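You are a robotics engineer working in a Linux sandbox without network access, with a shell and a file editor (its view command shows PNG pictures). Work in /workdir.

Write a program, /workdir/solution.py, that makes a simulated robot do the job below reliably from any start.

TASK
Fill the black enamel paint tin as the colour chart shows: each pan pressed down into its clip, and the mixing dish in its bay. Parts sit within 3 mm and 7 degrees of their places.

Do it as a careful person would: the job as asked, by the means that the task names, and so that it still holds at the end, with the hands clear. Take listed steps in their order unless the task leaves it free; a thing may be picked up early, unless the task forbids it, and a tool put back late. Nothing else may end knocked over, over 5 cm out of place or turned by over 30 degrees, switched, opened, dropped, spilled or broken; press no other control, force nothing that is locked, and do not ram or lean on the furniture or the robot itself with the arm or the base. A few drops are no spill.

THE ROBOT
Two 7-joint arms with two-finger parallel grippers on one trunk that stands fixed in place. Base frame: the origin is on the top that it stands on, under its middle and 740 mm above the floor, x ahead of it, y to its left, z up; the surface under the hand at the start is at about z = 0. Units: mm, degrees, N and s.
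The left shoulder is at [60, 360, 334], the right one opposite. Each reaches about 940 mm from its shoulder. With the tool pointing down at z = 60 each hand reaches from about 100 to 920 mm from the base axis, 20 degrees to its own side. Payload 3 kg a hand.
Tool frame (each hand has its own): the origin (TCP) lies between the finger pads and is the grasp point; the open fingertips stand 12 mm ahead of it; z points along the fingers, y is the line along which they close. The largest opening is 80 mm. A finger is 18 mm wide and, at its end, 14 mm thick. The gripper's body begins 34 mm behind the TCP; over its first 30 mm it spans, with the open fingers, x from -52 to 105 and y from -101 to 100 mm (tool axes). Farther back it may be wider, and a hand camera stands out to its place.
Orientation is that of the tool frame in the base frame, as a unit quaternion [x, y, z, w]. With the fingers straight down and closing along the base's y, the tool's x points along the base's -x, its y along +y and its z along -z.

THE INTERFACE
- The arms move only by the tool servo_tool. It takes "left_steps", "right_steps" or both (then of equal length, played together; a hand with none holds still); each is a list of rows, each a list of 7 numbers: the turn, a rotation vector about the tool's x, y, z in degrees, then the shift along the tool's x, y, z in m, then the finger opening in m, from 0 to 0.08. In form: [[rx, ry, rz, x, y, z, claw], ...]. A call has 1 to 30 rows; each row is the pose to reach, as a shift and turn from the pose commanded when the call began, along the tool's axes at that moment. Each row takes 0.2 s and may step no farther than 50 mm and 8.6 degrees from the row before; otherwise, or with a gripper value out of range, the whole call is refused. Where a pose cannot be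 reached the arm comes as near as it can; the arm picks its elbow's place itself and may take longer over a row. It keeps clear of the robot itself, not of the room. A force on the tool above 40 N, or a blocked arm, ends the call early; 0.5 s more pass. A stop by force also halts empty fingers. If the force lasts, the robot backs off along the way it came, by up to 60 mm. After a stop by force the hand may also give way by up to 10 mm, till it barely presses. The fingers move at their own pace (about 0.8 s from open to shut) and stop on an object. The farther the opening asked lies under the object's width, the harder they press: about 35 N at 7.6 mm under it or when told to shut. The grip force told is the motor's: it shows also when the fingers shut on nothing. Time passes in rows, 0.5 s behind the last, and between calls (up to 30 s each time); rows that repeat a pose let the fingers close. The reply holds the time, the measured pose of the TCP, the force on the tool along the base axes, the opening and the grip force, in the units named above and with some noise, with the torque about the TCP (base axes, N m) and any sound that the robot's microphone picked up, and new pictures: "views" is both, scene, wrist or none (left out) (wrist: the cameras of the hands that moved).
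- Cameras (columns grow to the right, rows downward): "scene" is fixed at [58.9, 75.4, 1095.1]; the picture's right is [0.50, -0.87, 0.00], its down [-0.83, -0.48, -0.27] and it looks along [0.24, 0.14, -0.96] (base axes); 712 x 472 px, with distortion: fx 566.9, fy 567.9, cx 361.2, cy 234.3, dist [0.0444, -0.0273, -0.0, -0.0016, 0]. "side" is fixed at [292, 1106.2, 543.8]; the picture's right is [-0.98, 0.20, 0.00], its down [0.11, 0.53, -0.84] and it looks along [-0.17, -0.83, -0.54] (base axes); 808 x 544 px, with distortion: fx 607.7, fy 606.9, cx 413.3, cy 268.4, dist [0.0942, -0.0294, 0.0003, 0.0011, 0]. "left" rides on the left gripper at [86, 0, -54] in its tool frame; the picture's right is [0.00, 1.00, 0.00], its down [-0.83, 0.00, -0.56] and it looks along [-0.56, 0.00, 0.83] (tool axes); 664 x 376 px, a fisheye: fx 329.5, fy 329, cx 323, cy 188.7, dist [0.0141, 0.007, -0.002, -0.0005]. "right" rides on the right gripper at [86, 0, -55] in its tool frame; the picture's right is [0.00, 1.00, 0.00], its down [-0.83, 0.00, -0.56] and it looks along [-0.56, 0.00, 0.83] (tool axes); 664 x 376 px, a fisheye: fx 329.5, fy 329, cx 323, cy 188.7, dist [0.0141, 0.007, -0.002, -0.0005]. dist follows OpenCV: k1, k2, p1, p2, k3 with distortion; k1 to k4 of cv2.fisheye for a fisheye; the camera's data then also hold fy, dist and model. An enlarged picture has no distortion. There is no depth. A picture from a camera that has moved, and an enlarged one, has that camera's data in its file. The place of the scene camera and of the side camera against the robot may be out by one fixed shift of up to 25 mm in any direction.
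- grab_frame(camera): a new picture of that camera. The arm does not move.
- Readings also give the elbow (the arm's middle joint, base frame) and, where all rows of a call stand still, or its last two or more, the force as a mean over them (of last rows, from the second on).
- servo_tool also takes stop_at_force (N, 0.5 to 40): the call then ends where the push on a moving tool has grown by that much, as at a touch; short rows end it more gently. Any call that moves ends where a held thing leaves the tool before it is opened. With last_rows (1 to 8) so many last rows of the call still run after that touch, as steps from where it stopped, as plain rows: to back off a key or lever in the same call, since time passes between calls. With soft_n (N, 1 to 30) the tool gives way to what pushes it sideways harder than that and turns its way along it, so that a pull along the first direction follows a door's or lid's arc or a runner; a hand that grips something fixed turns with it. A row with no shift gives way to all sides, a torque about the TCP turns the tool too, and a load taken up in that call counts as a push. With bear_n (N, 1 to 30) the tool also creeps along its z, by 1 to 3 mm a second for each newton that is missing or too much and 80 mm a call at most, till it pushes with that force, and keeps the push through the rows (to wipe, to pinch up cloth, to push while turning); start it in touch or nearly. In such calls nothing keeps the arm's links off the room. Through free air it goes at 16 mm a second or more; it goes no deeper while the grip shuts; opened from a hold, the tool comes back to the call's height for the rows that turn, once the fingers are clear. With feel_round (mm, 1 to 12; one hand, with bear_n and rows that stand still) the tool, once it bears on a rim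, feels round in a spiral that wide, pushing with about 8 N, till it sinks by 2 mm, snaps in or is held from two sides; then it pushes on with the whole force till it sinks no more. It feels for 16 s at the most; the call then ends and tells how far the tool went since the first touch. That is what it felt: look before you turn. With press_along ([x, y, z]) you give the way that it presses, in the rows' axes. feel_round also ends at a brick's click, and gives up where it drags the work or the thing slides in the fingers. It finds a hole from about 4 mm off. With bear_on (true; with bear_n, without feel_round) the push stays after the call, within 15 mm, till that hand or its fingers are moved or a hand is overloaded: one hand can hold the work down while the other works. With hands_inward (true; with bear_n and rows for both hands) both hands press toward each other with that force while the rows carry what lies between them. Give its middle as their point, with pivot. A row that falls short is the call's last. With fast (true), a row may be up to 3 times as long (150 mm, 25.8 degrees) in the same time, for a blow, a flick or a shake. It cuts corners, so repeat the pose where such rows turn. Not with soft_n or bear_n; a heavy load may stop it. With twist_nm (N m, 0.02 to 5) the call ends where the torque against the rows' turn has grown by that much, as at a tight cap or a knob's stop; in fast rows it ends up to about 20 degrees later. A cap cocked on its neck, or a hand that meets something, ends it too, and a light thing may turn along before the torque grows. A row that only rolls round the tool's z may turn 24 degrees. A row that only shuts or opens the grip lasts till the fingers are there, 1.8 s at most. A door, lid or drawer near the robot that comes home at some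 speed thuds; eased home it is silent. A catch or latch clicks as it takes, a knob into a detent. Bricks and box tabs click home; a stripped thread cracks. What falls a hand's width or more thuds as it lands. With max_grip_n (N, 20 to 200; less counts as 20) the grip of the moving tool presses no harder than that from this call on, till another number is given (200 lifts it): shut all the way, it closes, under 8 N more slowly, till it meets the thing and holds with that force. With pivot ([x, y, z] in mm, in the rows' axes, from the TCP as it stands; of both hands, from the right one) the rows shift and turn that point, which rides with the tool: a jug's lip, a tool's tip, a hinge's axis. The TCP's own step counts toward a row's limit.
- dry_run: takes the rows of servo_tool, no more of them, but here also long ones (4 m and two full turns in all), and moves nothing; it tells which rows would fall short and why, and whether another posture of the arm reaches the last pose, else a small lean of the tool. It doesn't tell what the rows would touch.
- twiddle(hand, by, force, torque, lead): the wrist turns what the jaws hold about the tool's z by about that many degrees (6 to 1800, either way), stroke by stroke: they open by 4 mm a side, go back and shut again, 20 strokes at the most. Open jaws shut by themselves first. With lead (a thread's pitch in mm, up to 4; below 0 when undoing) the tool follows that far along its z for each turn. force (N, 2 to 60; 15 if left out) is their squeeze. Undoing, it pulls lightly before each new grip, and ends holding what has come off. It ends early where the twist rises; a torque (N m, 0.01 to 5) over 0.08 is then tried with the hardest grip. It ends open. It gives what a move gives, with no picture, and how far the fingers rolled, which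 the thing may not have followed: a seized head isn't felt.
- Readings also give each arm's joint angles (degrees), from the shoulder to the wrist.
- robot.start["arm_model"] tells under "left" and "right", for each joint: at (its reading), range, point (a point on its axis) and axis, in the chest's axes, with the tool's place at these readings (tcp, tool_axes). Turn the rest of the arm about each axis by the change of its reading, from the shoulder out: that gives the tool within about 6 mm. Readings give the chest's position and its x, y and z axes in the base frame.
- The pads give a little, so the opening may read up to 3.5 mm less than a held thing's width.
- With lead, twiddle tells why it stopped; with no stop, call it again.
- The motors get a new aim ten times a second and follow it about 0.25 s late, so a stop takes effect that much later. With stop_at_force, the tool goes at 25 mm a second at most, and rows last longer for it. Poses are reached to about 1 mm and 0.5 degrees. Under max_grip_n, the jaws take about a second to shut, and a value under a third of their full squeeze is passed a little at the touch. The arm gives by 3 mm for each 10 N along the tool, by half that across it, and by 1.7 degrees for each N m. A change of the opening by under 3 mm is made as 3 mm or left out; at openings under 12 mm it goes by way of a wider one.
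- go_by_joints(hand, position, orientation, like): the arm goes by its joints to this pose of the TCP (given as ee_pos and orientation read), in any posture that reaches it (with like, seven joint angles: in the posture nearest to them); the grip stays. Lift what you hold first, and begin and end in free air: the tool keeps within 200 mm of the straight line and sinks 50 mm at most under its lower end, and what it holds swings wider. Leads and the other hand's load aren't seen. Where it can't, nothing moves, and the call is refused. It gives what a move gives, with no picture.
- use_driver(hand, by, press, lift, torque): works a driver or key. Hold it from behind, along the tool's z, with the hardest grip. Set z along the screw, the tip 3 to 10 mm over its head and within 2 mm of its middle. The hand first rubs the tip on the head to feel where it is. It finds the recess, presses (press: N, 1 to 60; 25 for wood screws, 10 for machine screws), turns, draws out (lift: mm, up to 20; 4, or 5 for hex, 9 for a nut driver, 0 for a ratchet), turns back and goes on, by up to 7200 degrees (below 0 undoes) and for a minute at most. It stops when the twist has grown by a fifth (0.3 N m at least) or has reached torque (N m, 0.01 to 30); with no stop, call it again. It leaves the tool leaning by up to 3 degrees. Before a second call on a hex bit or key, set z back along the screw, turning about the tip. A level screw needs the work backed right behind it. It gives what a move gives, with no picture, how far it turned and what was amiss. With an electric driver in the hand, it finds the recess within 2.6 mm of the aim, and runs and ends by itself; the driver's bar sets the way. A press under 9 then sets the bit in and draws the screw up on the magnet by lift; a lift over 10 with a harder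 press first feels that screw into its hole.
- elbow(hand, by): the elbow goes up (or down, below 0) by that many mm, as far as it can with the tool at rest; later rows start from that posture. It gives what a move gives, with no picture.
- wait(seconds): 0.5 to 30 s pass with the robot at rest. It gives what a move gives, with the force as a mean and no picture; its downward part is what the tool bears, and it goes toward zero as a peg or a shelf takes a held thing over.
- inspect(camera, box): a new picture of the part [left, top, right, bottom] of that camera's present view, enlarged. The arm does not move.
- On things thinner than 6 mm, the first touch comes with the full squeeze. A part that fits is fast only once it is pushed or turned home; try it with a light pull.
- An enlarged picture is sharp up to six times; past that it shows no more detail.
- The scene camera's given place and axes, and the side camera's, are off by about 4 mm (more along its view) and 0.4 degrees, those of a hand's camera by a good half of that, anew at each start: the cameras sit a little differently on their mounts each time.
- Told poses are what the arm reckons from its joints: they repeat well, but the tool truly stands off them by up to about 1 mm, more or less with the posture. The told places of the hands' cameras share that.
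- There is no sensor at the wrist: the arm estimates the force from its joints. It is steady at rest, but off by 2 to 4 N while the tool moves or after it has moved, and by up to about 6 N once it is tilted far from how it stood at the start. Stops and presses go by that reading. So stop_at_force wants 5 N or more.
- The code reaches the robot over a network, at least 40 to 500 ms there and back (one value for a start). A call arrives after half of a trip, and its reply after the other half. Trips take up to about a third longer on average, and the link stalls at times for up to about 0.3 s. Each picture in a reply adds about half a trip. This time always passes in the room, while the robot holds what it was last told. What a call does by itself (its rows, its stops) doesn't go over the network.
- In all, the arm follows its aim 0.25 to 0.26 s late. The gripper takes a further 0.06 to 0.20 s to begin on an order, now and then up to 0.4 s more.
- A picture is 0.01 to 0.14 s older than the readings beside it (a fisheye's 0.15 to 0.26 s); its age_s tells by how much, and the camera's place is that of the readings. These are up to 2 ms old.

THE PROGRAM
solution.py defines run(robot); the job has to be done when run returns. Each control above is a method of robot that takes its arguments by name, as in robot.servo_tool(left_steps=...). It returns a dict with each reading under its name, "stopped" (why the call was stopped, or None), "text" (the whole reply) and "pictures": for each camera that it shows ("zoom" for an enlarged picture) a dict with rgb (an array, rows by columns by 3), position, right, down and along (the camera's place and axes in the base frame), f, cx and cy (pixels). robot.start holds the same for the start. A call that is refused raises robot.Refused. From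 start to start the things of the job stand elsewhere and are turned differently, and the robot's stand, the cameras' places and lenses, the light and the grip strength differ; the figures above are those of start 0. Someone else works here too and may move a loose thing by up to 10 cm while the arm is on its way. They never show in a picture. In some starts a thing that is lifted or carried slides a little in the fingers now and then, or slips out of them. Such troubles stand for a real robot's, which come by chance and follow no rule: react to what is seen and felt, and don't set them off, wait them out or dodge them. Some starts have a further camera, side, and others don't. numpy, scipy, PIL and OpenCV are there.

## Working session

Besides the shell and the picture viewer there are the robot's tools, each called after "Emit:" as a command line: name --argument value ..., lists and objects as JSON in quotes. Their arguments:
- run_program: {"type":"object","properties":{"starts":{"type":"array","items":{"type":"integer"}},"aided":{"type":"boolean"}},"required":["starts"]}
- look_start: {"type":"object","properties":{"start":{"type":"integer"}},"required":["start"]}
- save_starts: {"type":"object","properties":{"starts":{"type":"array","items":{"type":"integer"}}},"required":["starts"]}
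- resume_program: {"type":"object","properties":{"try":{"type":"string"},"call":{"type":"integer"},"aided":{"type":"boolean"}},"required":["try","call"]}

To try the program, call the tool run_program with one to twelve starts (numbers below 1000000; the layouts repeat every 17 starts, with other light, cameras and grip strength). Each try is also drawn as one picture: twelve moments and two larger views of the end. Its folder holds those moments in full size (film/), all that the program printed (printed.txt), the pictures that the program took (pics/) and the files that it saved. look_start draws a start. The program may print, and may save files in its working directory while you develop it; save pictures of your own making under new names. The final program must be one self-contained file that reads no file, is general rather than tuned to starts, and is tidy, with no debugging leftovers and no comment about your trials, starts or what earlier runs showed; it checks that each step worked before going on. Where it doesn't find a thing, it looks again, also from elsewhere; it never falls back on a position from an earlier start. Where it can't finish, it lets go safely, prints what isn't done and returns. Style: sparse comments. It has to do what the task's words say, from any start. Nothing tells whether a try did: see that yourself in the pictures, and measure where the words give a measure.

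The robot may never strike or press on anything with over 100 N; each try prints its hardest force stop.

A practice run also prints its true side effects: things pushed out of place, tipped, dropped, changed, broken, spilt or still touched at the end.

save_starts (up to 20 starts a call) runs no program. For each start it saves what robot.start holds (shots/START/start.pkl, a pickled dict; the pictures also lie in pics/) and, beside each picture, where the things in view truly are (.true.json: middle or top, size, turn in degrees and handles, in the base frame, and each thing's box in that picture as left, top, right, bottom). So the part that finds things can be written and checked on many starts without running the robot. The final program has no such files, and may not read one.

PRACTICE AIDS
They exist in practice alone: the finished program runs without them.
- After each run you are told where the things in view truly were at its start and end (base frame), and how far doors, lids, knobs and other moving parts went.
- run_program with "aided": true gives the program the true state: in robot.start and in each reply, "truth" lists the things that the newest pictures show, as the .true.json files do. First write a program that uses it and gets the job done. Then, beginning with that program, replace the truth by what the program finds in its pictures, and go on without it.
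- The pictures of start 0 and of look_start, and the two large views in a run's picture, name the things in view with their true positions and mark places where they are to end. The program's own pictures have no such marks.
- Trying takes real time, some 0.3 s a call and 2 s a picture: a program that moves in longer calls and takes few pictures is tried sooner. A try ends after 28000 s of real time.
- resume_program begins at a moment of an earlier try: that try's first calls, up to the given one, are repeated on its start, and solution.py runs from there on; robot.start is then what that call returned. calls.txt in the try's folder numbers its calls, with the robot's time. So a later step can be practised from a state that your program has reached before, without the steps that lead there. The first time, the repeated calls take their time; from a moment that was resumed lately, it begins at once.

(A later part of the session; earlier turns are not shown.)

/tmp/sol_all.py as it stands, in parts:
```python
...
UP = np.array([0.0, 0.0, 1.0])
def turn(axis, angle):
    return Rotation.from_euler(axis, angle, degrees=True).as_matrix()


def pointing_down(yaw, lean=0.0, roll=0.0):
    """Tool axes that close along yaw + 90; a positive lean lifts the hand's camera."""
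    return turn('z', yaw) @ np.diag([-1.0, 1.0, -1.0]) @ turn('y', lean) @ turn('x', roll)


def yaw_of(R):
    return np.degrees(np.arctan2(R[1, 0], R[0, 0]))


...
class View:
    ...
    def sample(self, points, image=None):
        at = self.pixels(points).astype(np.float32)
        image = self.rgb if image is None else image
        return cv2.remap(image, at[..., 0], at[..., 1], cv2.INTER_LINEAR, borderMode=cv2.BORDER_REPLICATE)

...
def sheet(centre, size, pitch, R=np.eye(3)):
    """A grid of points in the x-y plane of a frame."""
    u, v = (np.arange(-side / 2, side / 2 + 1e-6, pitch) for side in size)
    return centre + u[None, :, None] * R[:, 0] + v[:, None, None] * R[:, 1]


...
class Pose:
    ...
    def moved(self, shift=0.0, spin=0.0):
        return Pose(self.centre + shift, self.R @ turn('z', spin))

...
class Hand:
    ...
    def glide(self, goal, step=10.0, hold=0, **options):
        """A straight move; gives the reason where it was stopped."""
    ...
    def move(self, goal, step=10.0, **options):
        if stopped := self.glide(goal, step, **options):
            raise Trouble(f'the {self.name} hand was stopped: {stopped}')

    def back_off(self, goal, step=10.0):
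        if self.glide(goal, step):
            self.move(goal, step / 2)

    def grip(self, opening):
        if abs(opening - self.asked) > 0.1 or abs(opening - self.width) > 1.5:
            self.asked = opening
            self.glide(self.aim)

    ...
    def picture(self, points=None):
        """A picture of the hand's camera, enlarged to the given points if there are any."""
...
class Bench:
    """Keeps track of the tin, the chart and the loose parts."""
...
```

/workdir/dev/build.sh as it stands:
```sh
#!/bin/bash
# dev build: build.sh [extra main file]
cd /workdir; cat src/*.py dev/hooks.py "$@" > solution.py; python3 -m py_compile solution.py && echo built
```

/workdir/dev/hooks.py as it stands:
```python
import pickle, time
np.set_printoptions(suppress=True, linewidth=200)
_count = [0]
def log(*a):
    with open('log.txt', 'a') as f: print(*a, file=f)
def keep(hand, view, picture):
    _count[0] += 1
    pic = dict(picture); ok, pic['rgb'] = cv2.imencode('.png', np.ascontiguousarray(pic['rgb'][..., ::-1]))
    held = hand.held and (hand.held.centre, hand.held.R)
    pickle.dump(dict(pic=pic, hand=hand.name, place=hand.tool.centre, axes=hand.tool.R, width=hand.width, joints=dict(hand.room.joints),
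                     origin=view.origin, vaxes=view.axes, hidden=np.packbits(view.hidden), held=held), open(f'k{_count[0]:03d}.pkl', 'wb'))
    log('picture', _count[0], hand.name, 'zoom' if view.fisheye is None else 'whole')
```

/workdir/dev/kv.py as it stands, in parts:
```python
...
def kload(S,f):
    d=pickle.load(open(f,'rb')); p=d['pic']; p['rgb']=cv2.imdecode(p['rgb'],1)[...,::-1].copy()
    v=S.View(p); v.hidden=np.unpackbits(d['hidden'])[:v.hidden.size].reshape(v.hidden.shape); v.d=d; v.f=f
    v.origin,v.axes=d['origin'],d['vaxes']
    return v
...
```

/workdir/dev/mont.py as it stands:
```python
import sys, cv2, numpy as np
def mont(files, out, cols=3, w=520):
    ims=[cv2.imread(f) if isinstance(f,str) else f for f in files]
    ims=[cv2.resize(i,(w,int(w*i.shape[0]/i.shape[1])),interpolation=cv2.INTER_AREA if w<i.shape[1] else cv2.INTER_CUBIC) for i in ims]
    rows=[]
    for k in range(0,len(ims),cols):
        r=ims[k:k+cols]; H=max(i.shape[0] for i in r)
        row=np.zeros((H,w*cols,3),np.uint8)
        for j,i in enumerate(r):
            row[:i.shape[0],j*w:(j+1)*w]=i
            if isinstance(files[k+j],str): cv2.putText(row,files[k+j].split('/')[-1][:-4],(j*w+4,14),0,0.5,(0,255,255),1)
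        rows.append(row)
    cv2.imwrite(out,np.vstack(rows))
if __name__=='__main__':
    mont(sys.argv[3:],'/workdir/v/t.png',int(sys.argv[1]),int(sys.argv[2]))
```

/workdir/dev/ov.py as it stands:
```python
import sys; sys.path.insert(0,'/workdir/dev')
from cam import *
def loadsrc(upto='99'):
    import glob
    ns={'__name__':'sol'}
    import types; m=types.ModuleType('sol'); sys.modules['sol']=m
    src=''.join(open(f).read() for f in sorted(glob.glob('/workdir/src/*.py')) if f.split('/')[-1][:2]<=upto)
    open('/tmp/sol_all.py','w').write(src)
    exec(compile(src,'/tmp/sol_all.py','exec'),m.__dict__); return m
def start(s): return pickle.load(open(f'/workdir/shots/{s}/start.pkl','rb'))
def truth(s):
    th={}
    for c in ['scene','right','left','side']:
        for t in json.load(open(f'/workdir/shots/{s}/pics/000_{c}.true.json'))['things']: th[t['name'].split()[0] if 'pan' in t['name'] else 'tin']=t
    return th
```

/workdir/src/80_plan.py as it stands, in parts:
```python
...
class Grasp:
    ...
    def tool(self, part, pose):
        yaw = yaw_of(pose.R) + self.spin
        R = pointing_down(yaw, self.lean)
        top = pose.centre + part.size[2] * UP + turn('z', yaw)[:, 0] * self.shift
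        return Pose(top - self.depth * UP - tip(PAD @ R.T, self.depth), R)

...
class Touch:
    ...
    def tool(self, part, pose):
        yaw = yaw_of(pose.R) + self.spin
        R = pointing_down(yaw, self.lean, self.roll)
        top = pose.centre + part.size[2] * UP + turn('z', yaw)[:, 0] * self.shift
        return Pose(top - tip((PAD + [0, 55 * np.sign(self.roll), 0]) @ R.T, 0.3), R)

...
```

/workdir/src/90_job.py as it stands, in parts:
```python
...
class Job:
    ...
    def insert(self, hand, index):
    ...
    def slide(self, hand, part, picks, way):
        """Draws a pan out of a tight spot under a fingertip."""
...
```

```bash
cd /workdir && sed -n '660,760p' runs/018_start19/log.txt | grep -v "^picture" | cut -c1-150 | head -70
```

```text
    937.7 l [398.3 -63.3 100. ] w 38.7 q 46 23 3 122 7 41 35 F [-1.3, -0.7, -0.5]  
    938.8 l [398.5 -63.1  69.7] w 38.7 q 46 27 3 122 7 38 34 F [0.2, -1.9, 0.4]  
sight [392.9 -61.9   6. ] [393.33 -61.86   6.66] 171.4 32 0.65
    941.5 l [394.3 -61.8  40.2] w 38.7 q 46 30 3 122 8 34 34 F [0.3, -0.9, 1.3]  
    943.9 l [394.3 -61.8  28.4] w 38.7 q 46 32 4 122 8 33 34 F [0.0, -2.1, 2.6]  
there [0.1  0.24 0.02]
    945.2 l [394.3 -61.8  28.5] w 35.4 q 46 32 4 122 8 33 34 F [0.0, -1.8, 2.7]  
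    947.5 l [394.4 -61.9  42. ] w 35.4 q 46 30 4 122 7 35 34 F [-0.7, -2.7, -1.2]  
    948.9 l [399.3 -62.4  69.7] w 35.4 q 46 27 3 122 7 38 34 F [0.1, -2.1, -2.3]  
    950.7 l [341.1  -4.3  69.7] w 35.4 q 51 18 1 138 -2 31 6 F [0.5, -2.3, 0.3]  
    952.4 l [276.   56.8  70.3] w 35.4 q 61 8 -6 155 -10 24 -23 F [0.5, -1.6, -0.8]  
held 0.75 0.34 0.2 SLID
tin [273.16 159.86   0.  ] -88.96 25 0.55
    955.9 l [275.1  61.3  46. ] w 35.4 q 61 13 -6 155 -11 20 -22 F [-0.1, -0.1, 1.7]  
    960.6 l [274.7  60.5  28.3] w 35.4 q 61 17 -6 154 -12 17 -21 F [0.7, -1.5, 0.9] stopped in row 18 (left hand): the force on the tool changed by as
seat 8 [-0.25 -0.73 -1.13]
    962.2 l [274.6  61.5  28.4] w 39.3 q 61 16 -6 154 -12 17 -21 F [0.1, -1.8, 0.8]  
    963.6 l [274.6  61.2  40.4] w 39.3 q 61 14 -6 154 -12 19 -22 F [-1.4, 0.0, -2.3]  
    965.1 l [274.6  61.2  40.3] w 16.4 q 61 14 -6 154 -12 19 -22 F [-1.4, -0.1, -2.2]  
    966.3 l [274.9  67.4  41.2] w 16.4 q 61 13 -6 155 -12 19 -22 F [-0.3, -2.1, 0.6]  
    970.0 l [274.8  66.9  35.9] w 16.4 q 61 15 -6 155 -12 18 -22 F [0.5, -1.3, 1.1] stopped in row 14 (left hand): the force on the tool changed by as
press 12 [-0.04 -0.43  2.02]
    971.2 l [274.2  67.9  40.3] w 16.4 q 61 14 -6 155 -12 19 -22 F [-1.8, -0.8, -1.9]  
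TROUBLE the part is not down in its place
    973.0 l [274.   68.4  53.7] w 16.4 q 60 11 -6 156 -12 21 -22 F [0.2, -1.4, -1.7]  
    974.6 l [274.1  63.3  88.9] w 16.4 q 60 4 -5 156 -11 27 -23 F [-0.2, -1.3, -0.9]  
    976.8 l [287.3   5.6 226.3] w 16.4 q 60 0 -3 131 -1 71 -1 F [-0.5, -0.7, -1.7]  
find tin 0.39 [271.8 131.2   0.2]
   old 200 0.62 new 246 0.47
== stage 16 right Grasp(spin=0, lean=0, shift=0, depth=5.2) 5 [273.8  61.8   8. ] [140.  70.   0.]
    981.1 r [ 367.3 -359.7  642. ] w 38.7 q 1 -35 0 105 0 109 -44 F [-0.5, -1.3, 1.4]  
    983.0 l [429.8 159.  446.4] w 16.4 q 30 -17 -2 118 0 91 -23 F [-0.9, -1.8, 0.0]  
    985.6 l [367.9 359.8 642.1] w 16.4 q 1 -34 0 105 0 109 -44 F [-0.9, -0.4, -0.3]  
    987.8 r [489.3 -93.2 364.8] w 38.7 q 30 -8 0 123 0 65 -36 F [0.3, -0.5, 0.7]  
    989.9 r [274.5  61.7  71.1] w 38.7 q 63 17 0 141 0 20 -27 F [0.1, -0.6, -0.3]  
sight [273.8  61.8   8. ] [275.3   60.73   5.61] 90.8 32 0.56
    992.5 r [275.7  59.   40.9] w 38.7 q 62 22 0 141 0 16 -27 F [-0.1, -0.4, 2.1]  
    994.8 r [275.8  58.3  29.1] w 38.7 q 62 24 0 140 0 15 -27 F [1.0, -0.6, 0.5]  
there [ 0.59 -0.31 -0.4 ]
    996.2 r [275.8  58.4  29.2] w 35.1 q 62 24 0 140 0 14 -27 F [0.9, -1.1, 0.9]  
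    998.4 r [275.9  57.8  43.4] w 35.1 q 62 22 0 141 0 16 -27 F [0.9, -0.9, -0.6]  
    999.9 r [276.1  58.7  71.4] w 35.1 q 62 17 0 142 0 20 -27 F [0.1, -2.3, -2.1]  
    1002.6 r [140.7  70.2  93.1] w 35.1 q 19 19 54 146 -37 26 -73 F [0.8, -2.6, -1.0]  
    1003.9 r [140.3  69.9  63.1] w 35.1 q 26 24 45 145 -46 23 -67 F [0.3, -2.0, 0.3]  
    1005.5 r [140.1  69.9  46.7] w 35.1 q 29 27 41 144 -50 22 -64 F [-0.7, -1.7, -0.1]  
    1009.8 r [140.6  70.   23.4] w 35.1 q 33 30 35 142 -55 20 -60 F [0.8, -0.7, 0.1] stopped in row 18 (right hand): the force on the tool changed by 
    1011.1 r [140.7  70.   23.3] w 40.0 q 33 30 35 142 -55 20 -60 F [0.6, -0.9, 1.6]  
    1012.6 r [140.4  69.6  34.9] w 40.0 q 31 28 38 143 -53 21 -62 F [0.1, -0.5, -0.9]  
    1013.7 r [140.   69.7  36.7] w 40.0 q 31 28 38 143 -52 21 -62 F [-0.7, -1.2, -1.0]  
    1015.1 r [140.6  69.5  64.8] w 40.0 q 25 24 45 145 -45 23 -68 F [-0.2, -0.2, 0.2]  
== direct 16 right Grasp(spin=0, lean=0, shift=0, depth=5.2) 4 [140.6  70.1   0. ]
    1016.3 r [140.4  69.7  64.7] w 40.0 q 25 24 45 145 -45 23 -68 F [-0.2, -0.3, 0.2]  
    1017.4 r [140.8  69.4  63.1] w 40.0 q 26 24 45 145 -46 23 -67 F [0.1, -0.8, 0.6]  
sight [140.6  70.1   0. ] [140.15  68.32   2.69] -179.9 32 0.38
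TROUBLE the part is not where it was
    1021.0 r [189.2 116.9 226.4] w 40.0 q 69 11 3 117 4 74 11 F [0.7, -0.9, -1.4]  
find tin 0.56 [271.1 157.4   3.4]
   old 217 0.68 new 217 0.68
== direct 16 right Grasp(spin=0, lean=10, shift=0, depth=5.2) 3 [137.7  69.3   1.4]
    1024.9 r [176.6 101.5 154.9] w 40.0 q 69 13 3 126 9 59 25 F [-0.6, -0.3, 1.1]  
    1026.9 r [143.9  69.4  65.6] w 40.0 q 66 15 11 146 18 21 59 F [0.3, -0.5, 1.4]  
sight [137.7  69.3   1.4] [138.64  69.92  -0.19] 0.3 32 0.61
    1029.7 r [139.5  69.1  34.2] w 40.0 q 66 21 11 145 19 16 59 F [0.4, -0.4, 1.7]  
    1032.0 r [139.3  70.   22.5] w 40.0 q 66 23 11 144 19 15 58 F [-0.6, -0.5, 1.4]  
there [0.25 0.09 0.12]
    1033.2 r [139.3  69.9  22.4] w 35.4 q 66 23 11 144 19 15 58 F [-0.5, -0.4, 1.4]  
    1035.4 r [139.2  69.5  36.4] w 35.4 q 66 21 11 145 19 16 59 F [-0.3, -0.4, -1.3]  
    1036.9 r [144.6  69.9  64.2] w 35.4 q 66 16 11 146 18 21 59 F [-0.4, -0.7, -1.1]  
    1039.0 r [203.6  75.2  66.7] w 35.4 q 66 18 4 140 5 27 20 F [-0.4, -1.0, -0.3]  
    1041.0 r [275.6  67.3  70.5] w 35.4 q 64 20 0 134 -7 34 -19 F [-0.5, -0.9, -1.4]  
```

```bash
cd /workdir && for f in runs/01[46]_start*/log.txt; do awk '/== direct 16/{f=1; print $0} f&&/^(seat|press|TROUBLE|check dish)/{print}' $f | cut -c1-90 | tr '\n' '|'; echo; done; grep -h "check dish" runs/018_start*/log.txt; grep -n -E "^picture" runs/018_start19/log.txt | awk -F: '$1>670 && $1<730'
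```

```text
== direct 16 right Grasp(spin=180, lean=0, shift=0) 3 [140.1 150.1   0.2]|seat 16 (0, 0) 8 [-0.2   0.17 -0.4 ]|

== direct 16 right Grasp(spin=0, lean=0, shift=0) 3 [355.4 -38.5   5.8]|seat 16 (0, 0) 8 [ 0.15  0.01 -0.2 ]|
== direct 16 left Grasp(spin=180, lean=0, shift=0) 13 [ 254.5 -186.1    1.2]|TROUBLE the part is not where it was|== direct 16 right Grasp(spin=180, lean=0, shift=0) 17 [ 254.6 -185.3    0.9]|TROUBLE there is no room for the fingers|
== direct 16 right Grasp(spin=0, lean=10, shift=0, depth=5.2) 4 [295.3 -97.3   5.8]|seat 8 [0.02 0.71 0.02]|check dish [ 0.8 -0.2  0. ] 32 0.72|
== direct 16 right Grasp(spin=0, lean=0, shift=0, depth=5.2) 1 [376.3 -19.5   5.2]|seat 8 [0.17 1.   2.1 ]|seat 8 [0.43 0.77 2.  ]|seat 8 [-0.03  1.18  2.  ]|seat 8 [-0.16  0.9   1.9 ]|check dish [ 0.4 -0.1  0. ] 32 0.75|
== direct 16 left Grasp(spin=0, lean=0, shift=0, depth=5.2) 4 [ 314.9 -199.5    5.3]|TROUBLE the part is not where it was|== direct 16 left Grasp(spin=0, lean=0, shift=0, depth=5.2) 2 [ 253.  -187.2    6.1]|seat 8 [-0.55 -0.52  4.6 ]|seat 8 [-0.09 -0.5  -0.2 ]|TROUBLE there is no room for the fingers|

== direct 16 left Grasp(spin=0, lean=10, shift=0, depth=5.2) 3 [ 376.4 -103.1    4.8]|seat 8 [-0.38 -0.24  4.12]|seat 8 [0.34 0.2  2.02]|seat 8 [-0.01  0.15  1.62]|check dish [0.9 1.2 0. ] 32 0.71|
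== direct 16 right Grasp(spin=180, lean=0, shift=0, depth=5.2) 3 [377.   97.8   5.3]|seat 8 [ 0.2   0.99 -0.5 ]|check dish [1.  0.3 0. ] 32 0.7|
== direct 16 right Grasp(spin=0, lean=10, shift=0, depth=5.2) 3 [ 374.8 -119.5    5.9]|seat 8 [ 0.31  0.42 -0.28]|check dish [ 0.7 -0.3  0. ] 32 0.75|
== direct 16 right Grasp(spin=180, lean=0, shift=0, depth=5.2) 2 [393.5 -61.5   4.8]|seat 8 [-0.13  0.48 -0.4 ]|check dish [ 0.9 -0.4  0. ] 32 0.75|
== direct 16 right Grasp(spin=0, lean=10, shift=0, depth=5.2) 5 [ 382.3 -202.8    6.4]|seat 8 [ 0.06 -0.26 -0.38]|check dish [0.7 0.2 0. ] 32 0.7|
== direct 16 left Grasp(spin=180, lean=0, shift=0, depth=5.2) 1 [ 380.7 -180.9    4.8]|seat 8 [ 0.66  0.26 -0.5 ]|check dish [-0.2  0.6  0. ] 32 0.7|
== direct 16 right Grasp(spin=0, lean=0, shift=0, depth=5.2) 2 [ 377.6 -103.     5.5]|seat 8 [ 0.11  0.45 -0.4 ]|check dish [0.8 0.3 0. ] 32 0.63|
== direct 16 left Grasp(spin=0, lean=10, shift=0, depth=5.2) 4 [495.7 -51.2  -0.5]|seat 8 [-0.57 -0.48 -0.28]|check dish [-0.3 -0.1  0. ] 32 0.72|
check dish [ 1.1 -0.3  0. ] 32 0.76
check dish [0.7 0.7 0. ] 32 0.74
check dish [-0.   0.3  0. ] 32 0.66
check dish [-0.1  1.   0. ] 32 0.73
check dish [1.1 0.2 0. ] 32 0.74
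check dish [-0.4  1.2  0. ] 32 0.71
check dish [-0.1 -0.1  0. ] 32 0.68
check dish [-0.2  0.8  0. ] 32 0.71
check dish [-0.3  0.3  0. ] 32 0.69
check dish [ 1.2 -0.   0. ] 32 0.69
check dish [0.8 0.1 0. ] 32 0.67
check dish [ 1.4 -0.4  0. ] 32 0.75
673:picture 115 left zoom
675:picture 116 left zoom
691:picture 117 left whole
692:picture 118 left zoom
701:picture 119 right zoom
707:picture 120 right zoom
721:picture 121 right zoom
725:picture 122 right whole
726:picture 123 right zoom
```

```bash
cd /workdir && python3 dev/kv.py 018_start19 2 700 "[116,118,119,121]"; grep -n -E " 101[56]\.[0-9] s" runs/018_start19/calls.txt
```

```text
600:600 1015.1 s servo_tool
601:601 1016.3 s servo_tool
```

View /workdir/v/t.png

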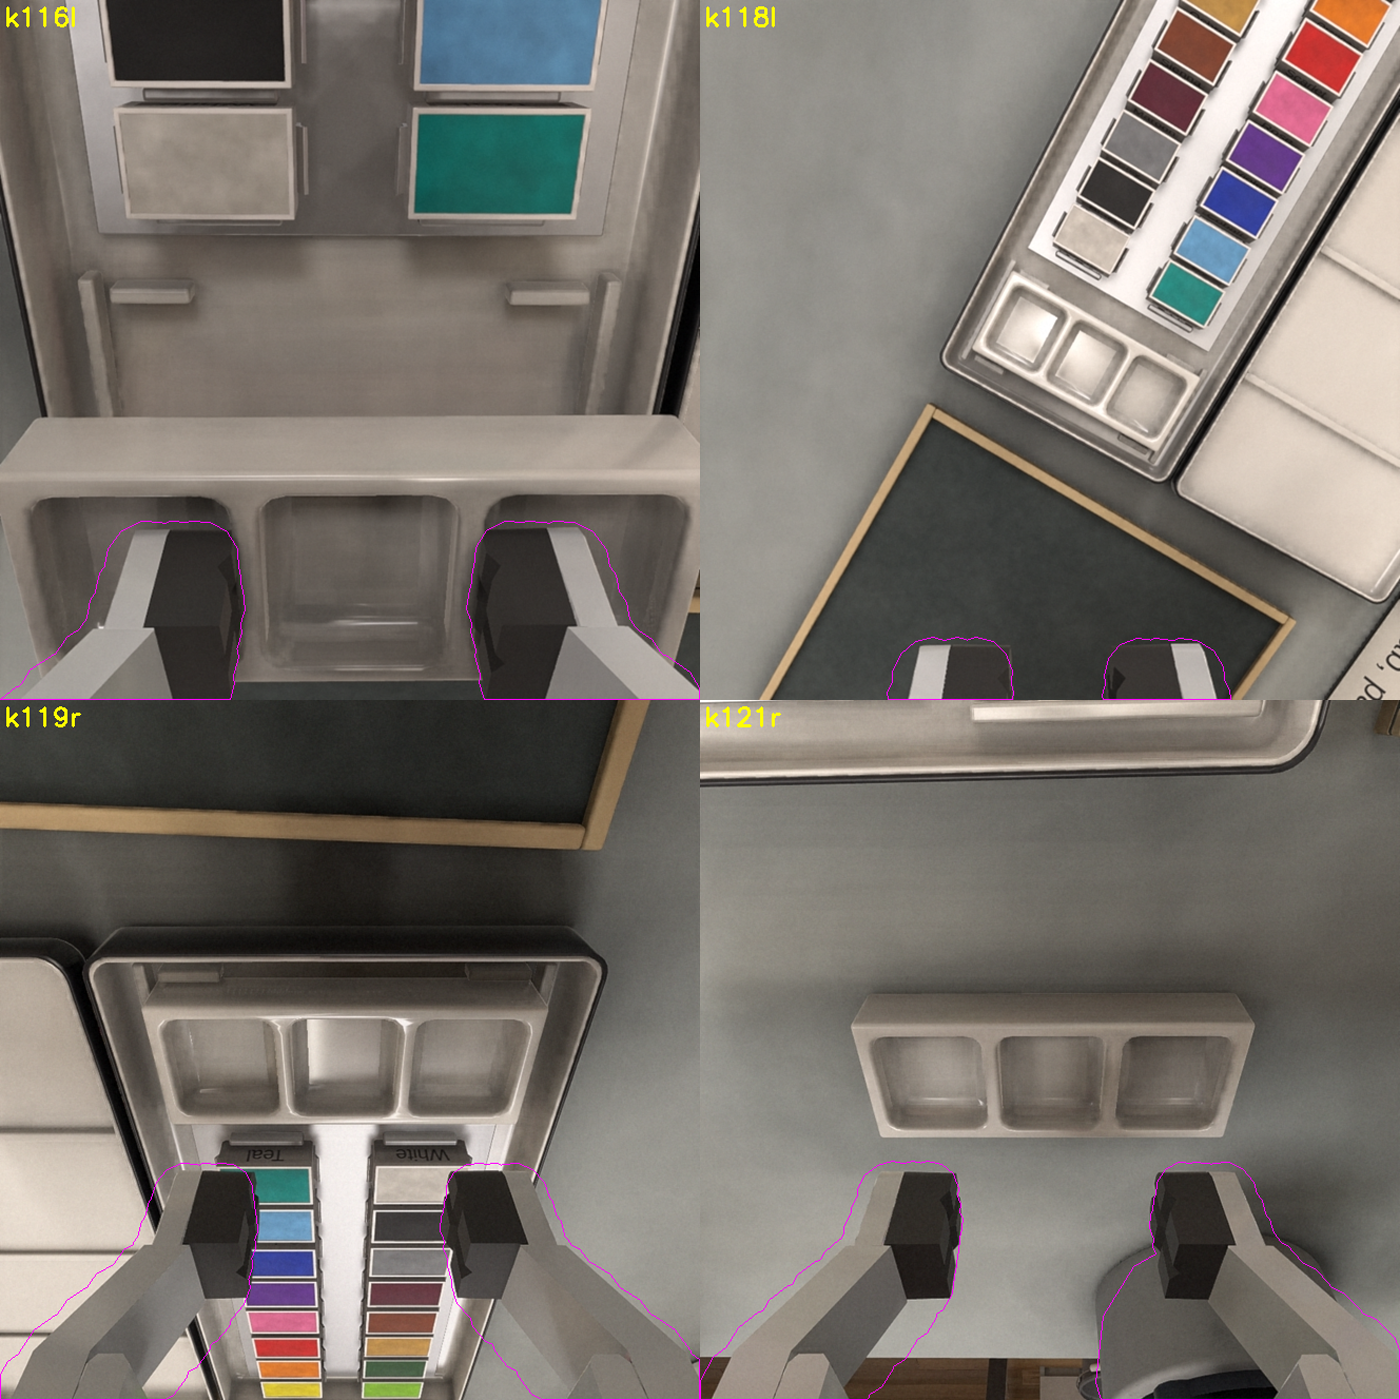

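```bash
cd /workdir && cat > /tmp/main_x.py <<'E'

def run(robot):
    B=Bench(robot); h=B.hands['right']
    h.aim=h.tool
    h.grip(16)
    R=h.aim.R
    for name,d in (('cross',0),('bench',-45),('side',-27.5)):
        top=Pose(np.array([139.3+d,69.8,12.2+24]),R)
        h.move(top,hold=2)
        s=h.glide(top.moved(-14*UP),0.7,stop_at_force=8)
        if not s: s=h.glide(top.moved(-30*UP),0.7,stop_at_force=8)
        print(name,h.tool.centre,h.tool.centre[2]-12.2,bool(s))
        h.back_off(top,4)
    h.grip(80)
    for k,(yaw,lean,z) in enumerate(((yaw_of(R)+180,-25,50),(yaw_of(R)+180,30,60))):
        h.move(Pose(np.array([139.3,69.8,70]),h.aim.R))
        h.move(Pose(np.array([139.3,69.8,z]),pointing_down(yaw,lean)),hold=3)
        h.picture(sheet(np.array([139.3,69.8,8]),(70,120),10))
E
dev/build.sh /tmp/main_x.py
```

```text
built
```

Emit:
resume_program --try "018_start19" --call 601

```text
start 19: the program ran to its end; ended at 1059 s after 20 calls; force stops 0; side effects: none; picture: runs/020_start19/film.png
truly, at the start (base frame, mm): black enamel paint tin middle [273.0, 160.0, 11.0], turned -89.0 degrees; lemon watercolour pan middle [401.0, 548.0, 6.0], turned 1.0 degrees; orange watercolour pan middle [76.0, 468.0, 6.0], turned -76.0 degrees; scarlet watercolour pan middle [263.0, -131.0, 12.0], turned 26.0 degrees; rose watercolour pan middle [236.0, 499.0, 12.0], turned -103.0 degrees; violet watercolour pan middle [84.0, 104.0, 6.0], turned -73.0 degrees; cobalt watercolour pan middle [288.0, -55.0, 12.0], turned 151.0 degrees; sky watercolour pan middle [246.0, -24.0, 12.0], turned -95.0 degrees; teal watercolour pan middle [158.0, 102.0, 6.0], turned 9.0 degrees; lime watercolour pan middle [409.0, 342.0, 6.0], turned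 -137.0 degrees; forest watercolour pan middle [79.0, 36.0, 6.0], turned 87.0 degrees; ochre watercolour pan middle [113.0, 237.0, 6.0], turned -6.0 degrees; sienna watercolour pan middle [408.0, 400.0, 6.0], turned -10.0 degrees; maroon watercolour pan middle [180.0, -224.0, 6.0], turned -166.0 degrees; grey watercolour pan middle [305.0, 568.0, 6.0], turned -79.0 degrees; black watercolour pan middle [85.0, -49.0, 6.0], turned -37.0 degrees
truly, at the end (base frame, mm): black enamel paint tin middle [274.0, 160.0, 11.0], turned -89.0 degrees; lemon watercolour pan middle [297.0, 269.0, 14.0], turned -89.0 degrees; orange watercolour pan middle [297.0, 246.0, 14.0], turned 91.0 degrees; scarlet watercolour pan middle [297.0, 224.0, 14.0], turned 91.0 degrees; rose watercolour pan middle [298.0, 201.0, 14.0], turned 91.0 degrees; violet watercolour pan middle [298.0, 178.0, 14.0], turned -89.0 degrees; cobalt watercolour pan middle [299.0, 156.0, 14.0], turned 91.0 degrees; sky watercolour pan middle [299.0, 133.0, 14.0], turned -89.0 degrees; teal watercolour pan middle [299.0, 111.0, 14.0], turned -89.0 degrees; lime watercolour pan middle [247.0, 268.0, 14.0], turned -89.0 degrees; forest watercolour pan middle [247.0, 245.0, 14.0], turned 91.0 degrees; ochre watercolour pan middle [247.0, 222.0, 14.0], turned -89.0 degrees; sienna watercolour pan middle [248.0, 200.0, 14.0], turned -89.0 degrees; maroon watercolour pan middle [248.0, 177.0, 14.0], turned 91.0 degrees; grey watercolour pan middle [249.0, 155.0, 14.0], turned -89.0 degrees; black watercolour pan middle [249.0, 133.0, 14.0], turned -89.0 degrees
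cross [139.7  70.5  28.1] 15.900000000000002 True
bench [93.9 69.9 12.3] 0.10000000000000142 True
side [111.4  70.7  28.1] 15.900000000000002 True
```

```bash
cd /workdir && cat dev/kv.py | head -40; cat > /tmp/d.py <<'E'
import sys; sys.path.insert(0,'/workdir/dev')
from kv import *
S=loadsrc('80')
import inspect
print([n for n in dir() if not n.startswith('_')])
E
python3 /tmp/d.py
```

```text
import sys; sys.path.insert(0,'/workdir/dev')
from ov import *
from mont import mont
import glob
def kload(S,f):
    d=pickle.load(open(f,'rb')); p=d['pic']; p['rgb']=cv2.imdecode(p['rgb'],1)[...,::-1].copy()
    v=S.View(p); v.hidden=np.unpackbits(d['hidden'])[:v.hidden.size].reshape(v.hidden.shape); v.d=d; v.f=f
    v.origin,v.axes=d['origin'],d['vaxes']
    return v
def kall(S,run): return [kload(S,f) for f in sorted(glob.glob(f'/workdir/runs/{run}/k*.pkl'))]
def show(v):
    im=v.rgb.copy(); c,_=cv2.findContours(v.hidden,cv2.RETR_LIST,cv2.CHAIN_APPROX_NONE); cv2.drawContours(im,c,-1,(255,0,255),1)
    cv2.putText(im,v.f.split('/')[-1][:-4]+v.d['hand'][0],(4,24),0,.8,(255,255,0),2)
    return im[...,::-1]
if __name__=='__main__':
    S=loadsrc('30'); run=sys.argv[1]; cols=int(sys.argv[2]); w=int(sys.argv[3])
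    ks=eval(sys.argv[4])
    mont([show(kload(S,f'/workdir/runs/{run}/k{k:03d}.pkl')) for k in ks],'/workdir/v/t.png',cols,w)
import copy
def tool(v):
    v=copy.copy(v); A=v.d['axes']; v.origin=A.T@(v.d['origin']-v.d['place']); v.axes=A.T@v.d['vaxes']; v.hidden=v.hidden*0; return v
def calib(S,vs,verbose=False):
    for h in ('left','right'):
        ws=[tool(v) for v in vs if v.d['hand']==h and v.fisheye is not None]; sh=S.pads(ws[0].d['width']); I=S.Pose(np.zeros(3),np.eye(3))
        def f(ws):
            p,_=sh.fit(ws,I,6*np.eye(3),[],finest=1); return sh.fit(ws,p,2*np.eye(3),[],finest=.1)
        p,m=f(ws[:8])
        if verbose: print(h,(-p.centre).round(2),m.mean().round(2),np.std([f([w])[0].centre for w in ws],0).round(2))
        for v in vs:
            if v.d['hand']==h: v.origin=v.d['origin']-v.d['axes']@p.centre
['S', 'calib', 'copy', 'cv2', 'glob', 'grid', 'hit', 'inspect', 'json', 'kall', 'kload', 'load', 'loadsrc', 'mont', 'np', 'pickle', 'plane', 'project', 'ray', 'rect', 'show', 'start', 'sv', 'sys', 'tool', 'tri', 'truth']
```

```bash
cd /workdir && cat > dev/t_dish.py <<'E'
import sys,re; sys.path.insert(0,'/workdir/dev')
from kv import *
S=loadsrc('80')
def cases(runs):
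    out=[]
    for f in sorted(sum([glob.glob(f'/workdir/runs/{r}_start*/log.txt') for r in runs],[])):
        L=open(f).read().split('\n'); on=False
        for i,l in enumerate(L):
            if l.startswith('=='): on=l.split()[2]=='16'
            if on and l.startswith('sight') and L[i-1].startswith('picture'):
                m=re.match(r'sight \[(.*?)\] \[(.*?)\] (\S+)',l); c=np.array(m[2].split(),float); c0=np.array(m[1].split(),float)
                out.append((f[:-7]+'k%03d.pkl'%int(L[i-1].split()[1]),c0,c,float(m[3]),l.split()[-1]))
    return out
if __name__=='__main__':
    ims=[]
    for f,c0,c,yaw,sc in cases(['018'])[:16]:
        v=kload(S,f); level=6.3 if c0[2]==8 else 6 if c0[2]>3.5 else 0
        top=v.slide(c+14*S.UP,level+16)
        g=S.sheet(top,(56,112),0.2,S.turn('z',yaw)); im=v.sample(g)
        im=np.clip((im.astype(float)-im.mean())*2+128,0,255).astype(np.uint8)
        for x in (-20,20,-16,16): im[::12,int((x+28)*5)]=(255,0,0)
        for y in (-50,50,-46,46,-18,18,-14,14): im[int((y+56)*5),::12]=(255,0,0)
        cv2.putText(im,f.split('start')[1][:2]+' '+sc,(2,16),0,.6,(255,255,0),2); ims.append(im[...,::-1])
    mont(ims[:12],'/workdir/v/t.png',6,280)
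E
python3 dev/t_dish.py
```

```text
(no output)
```

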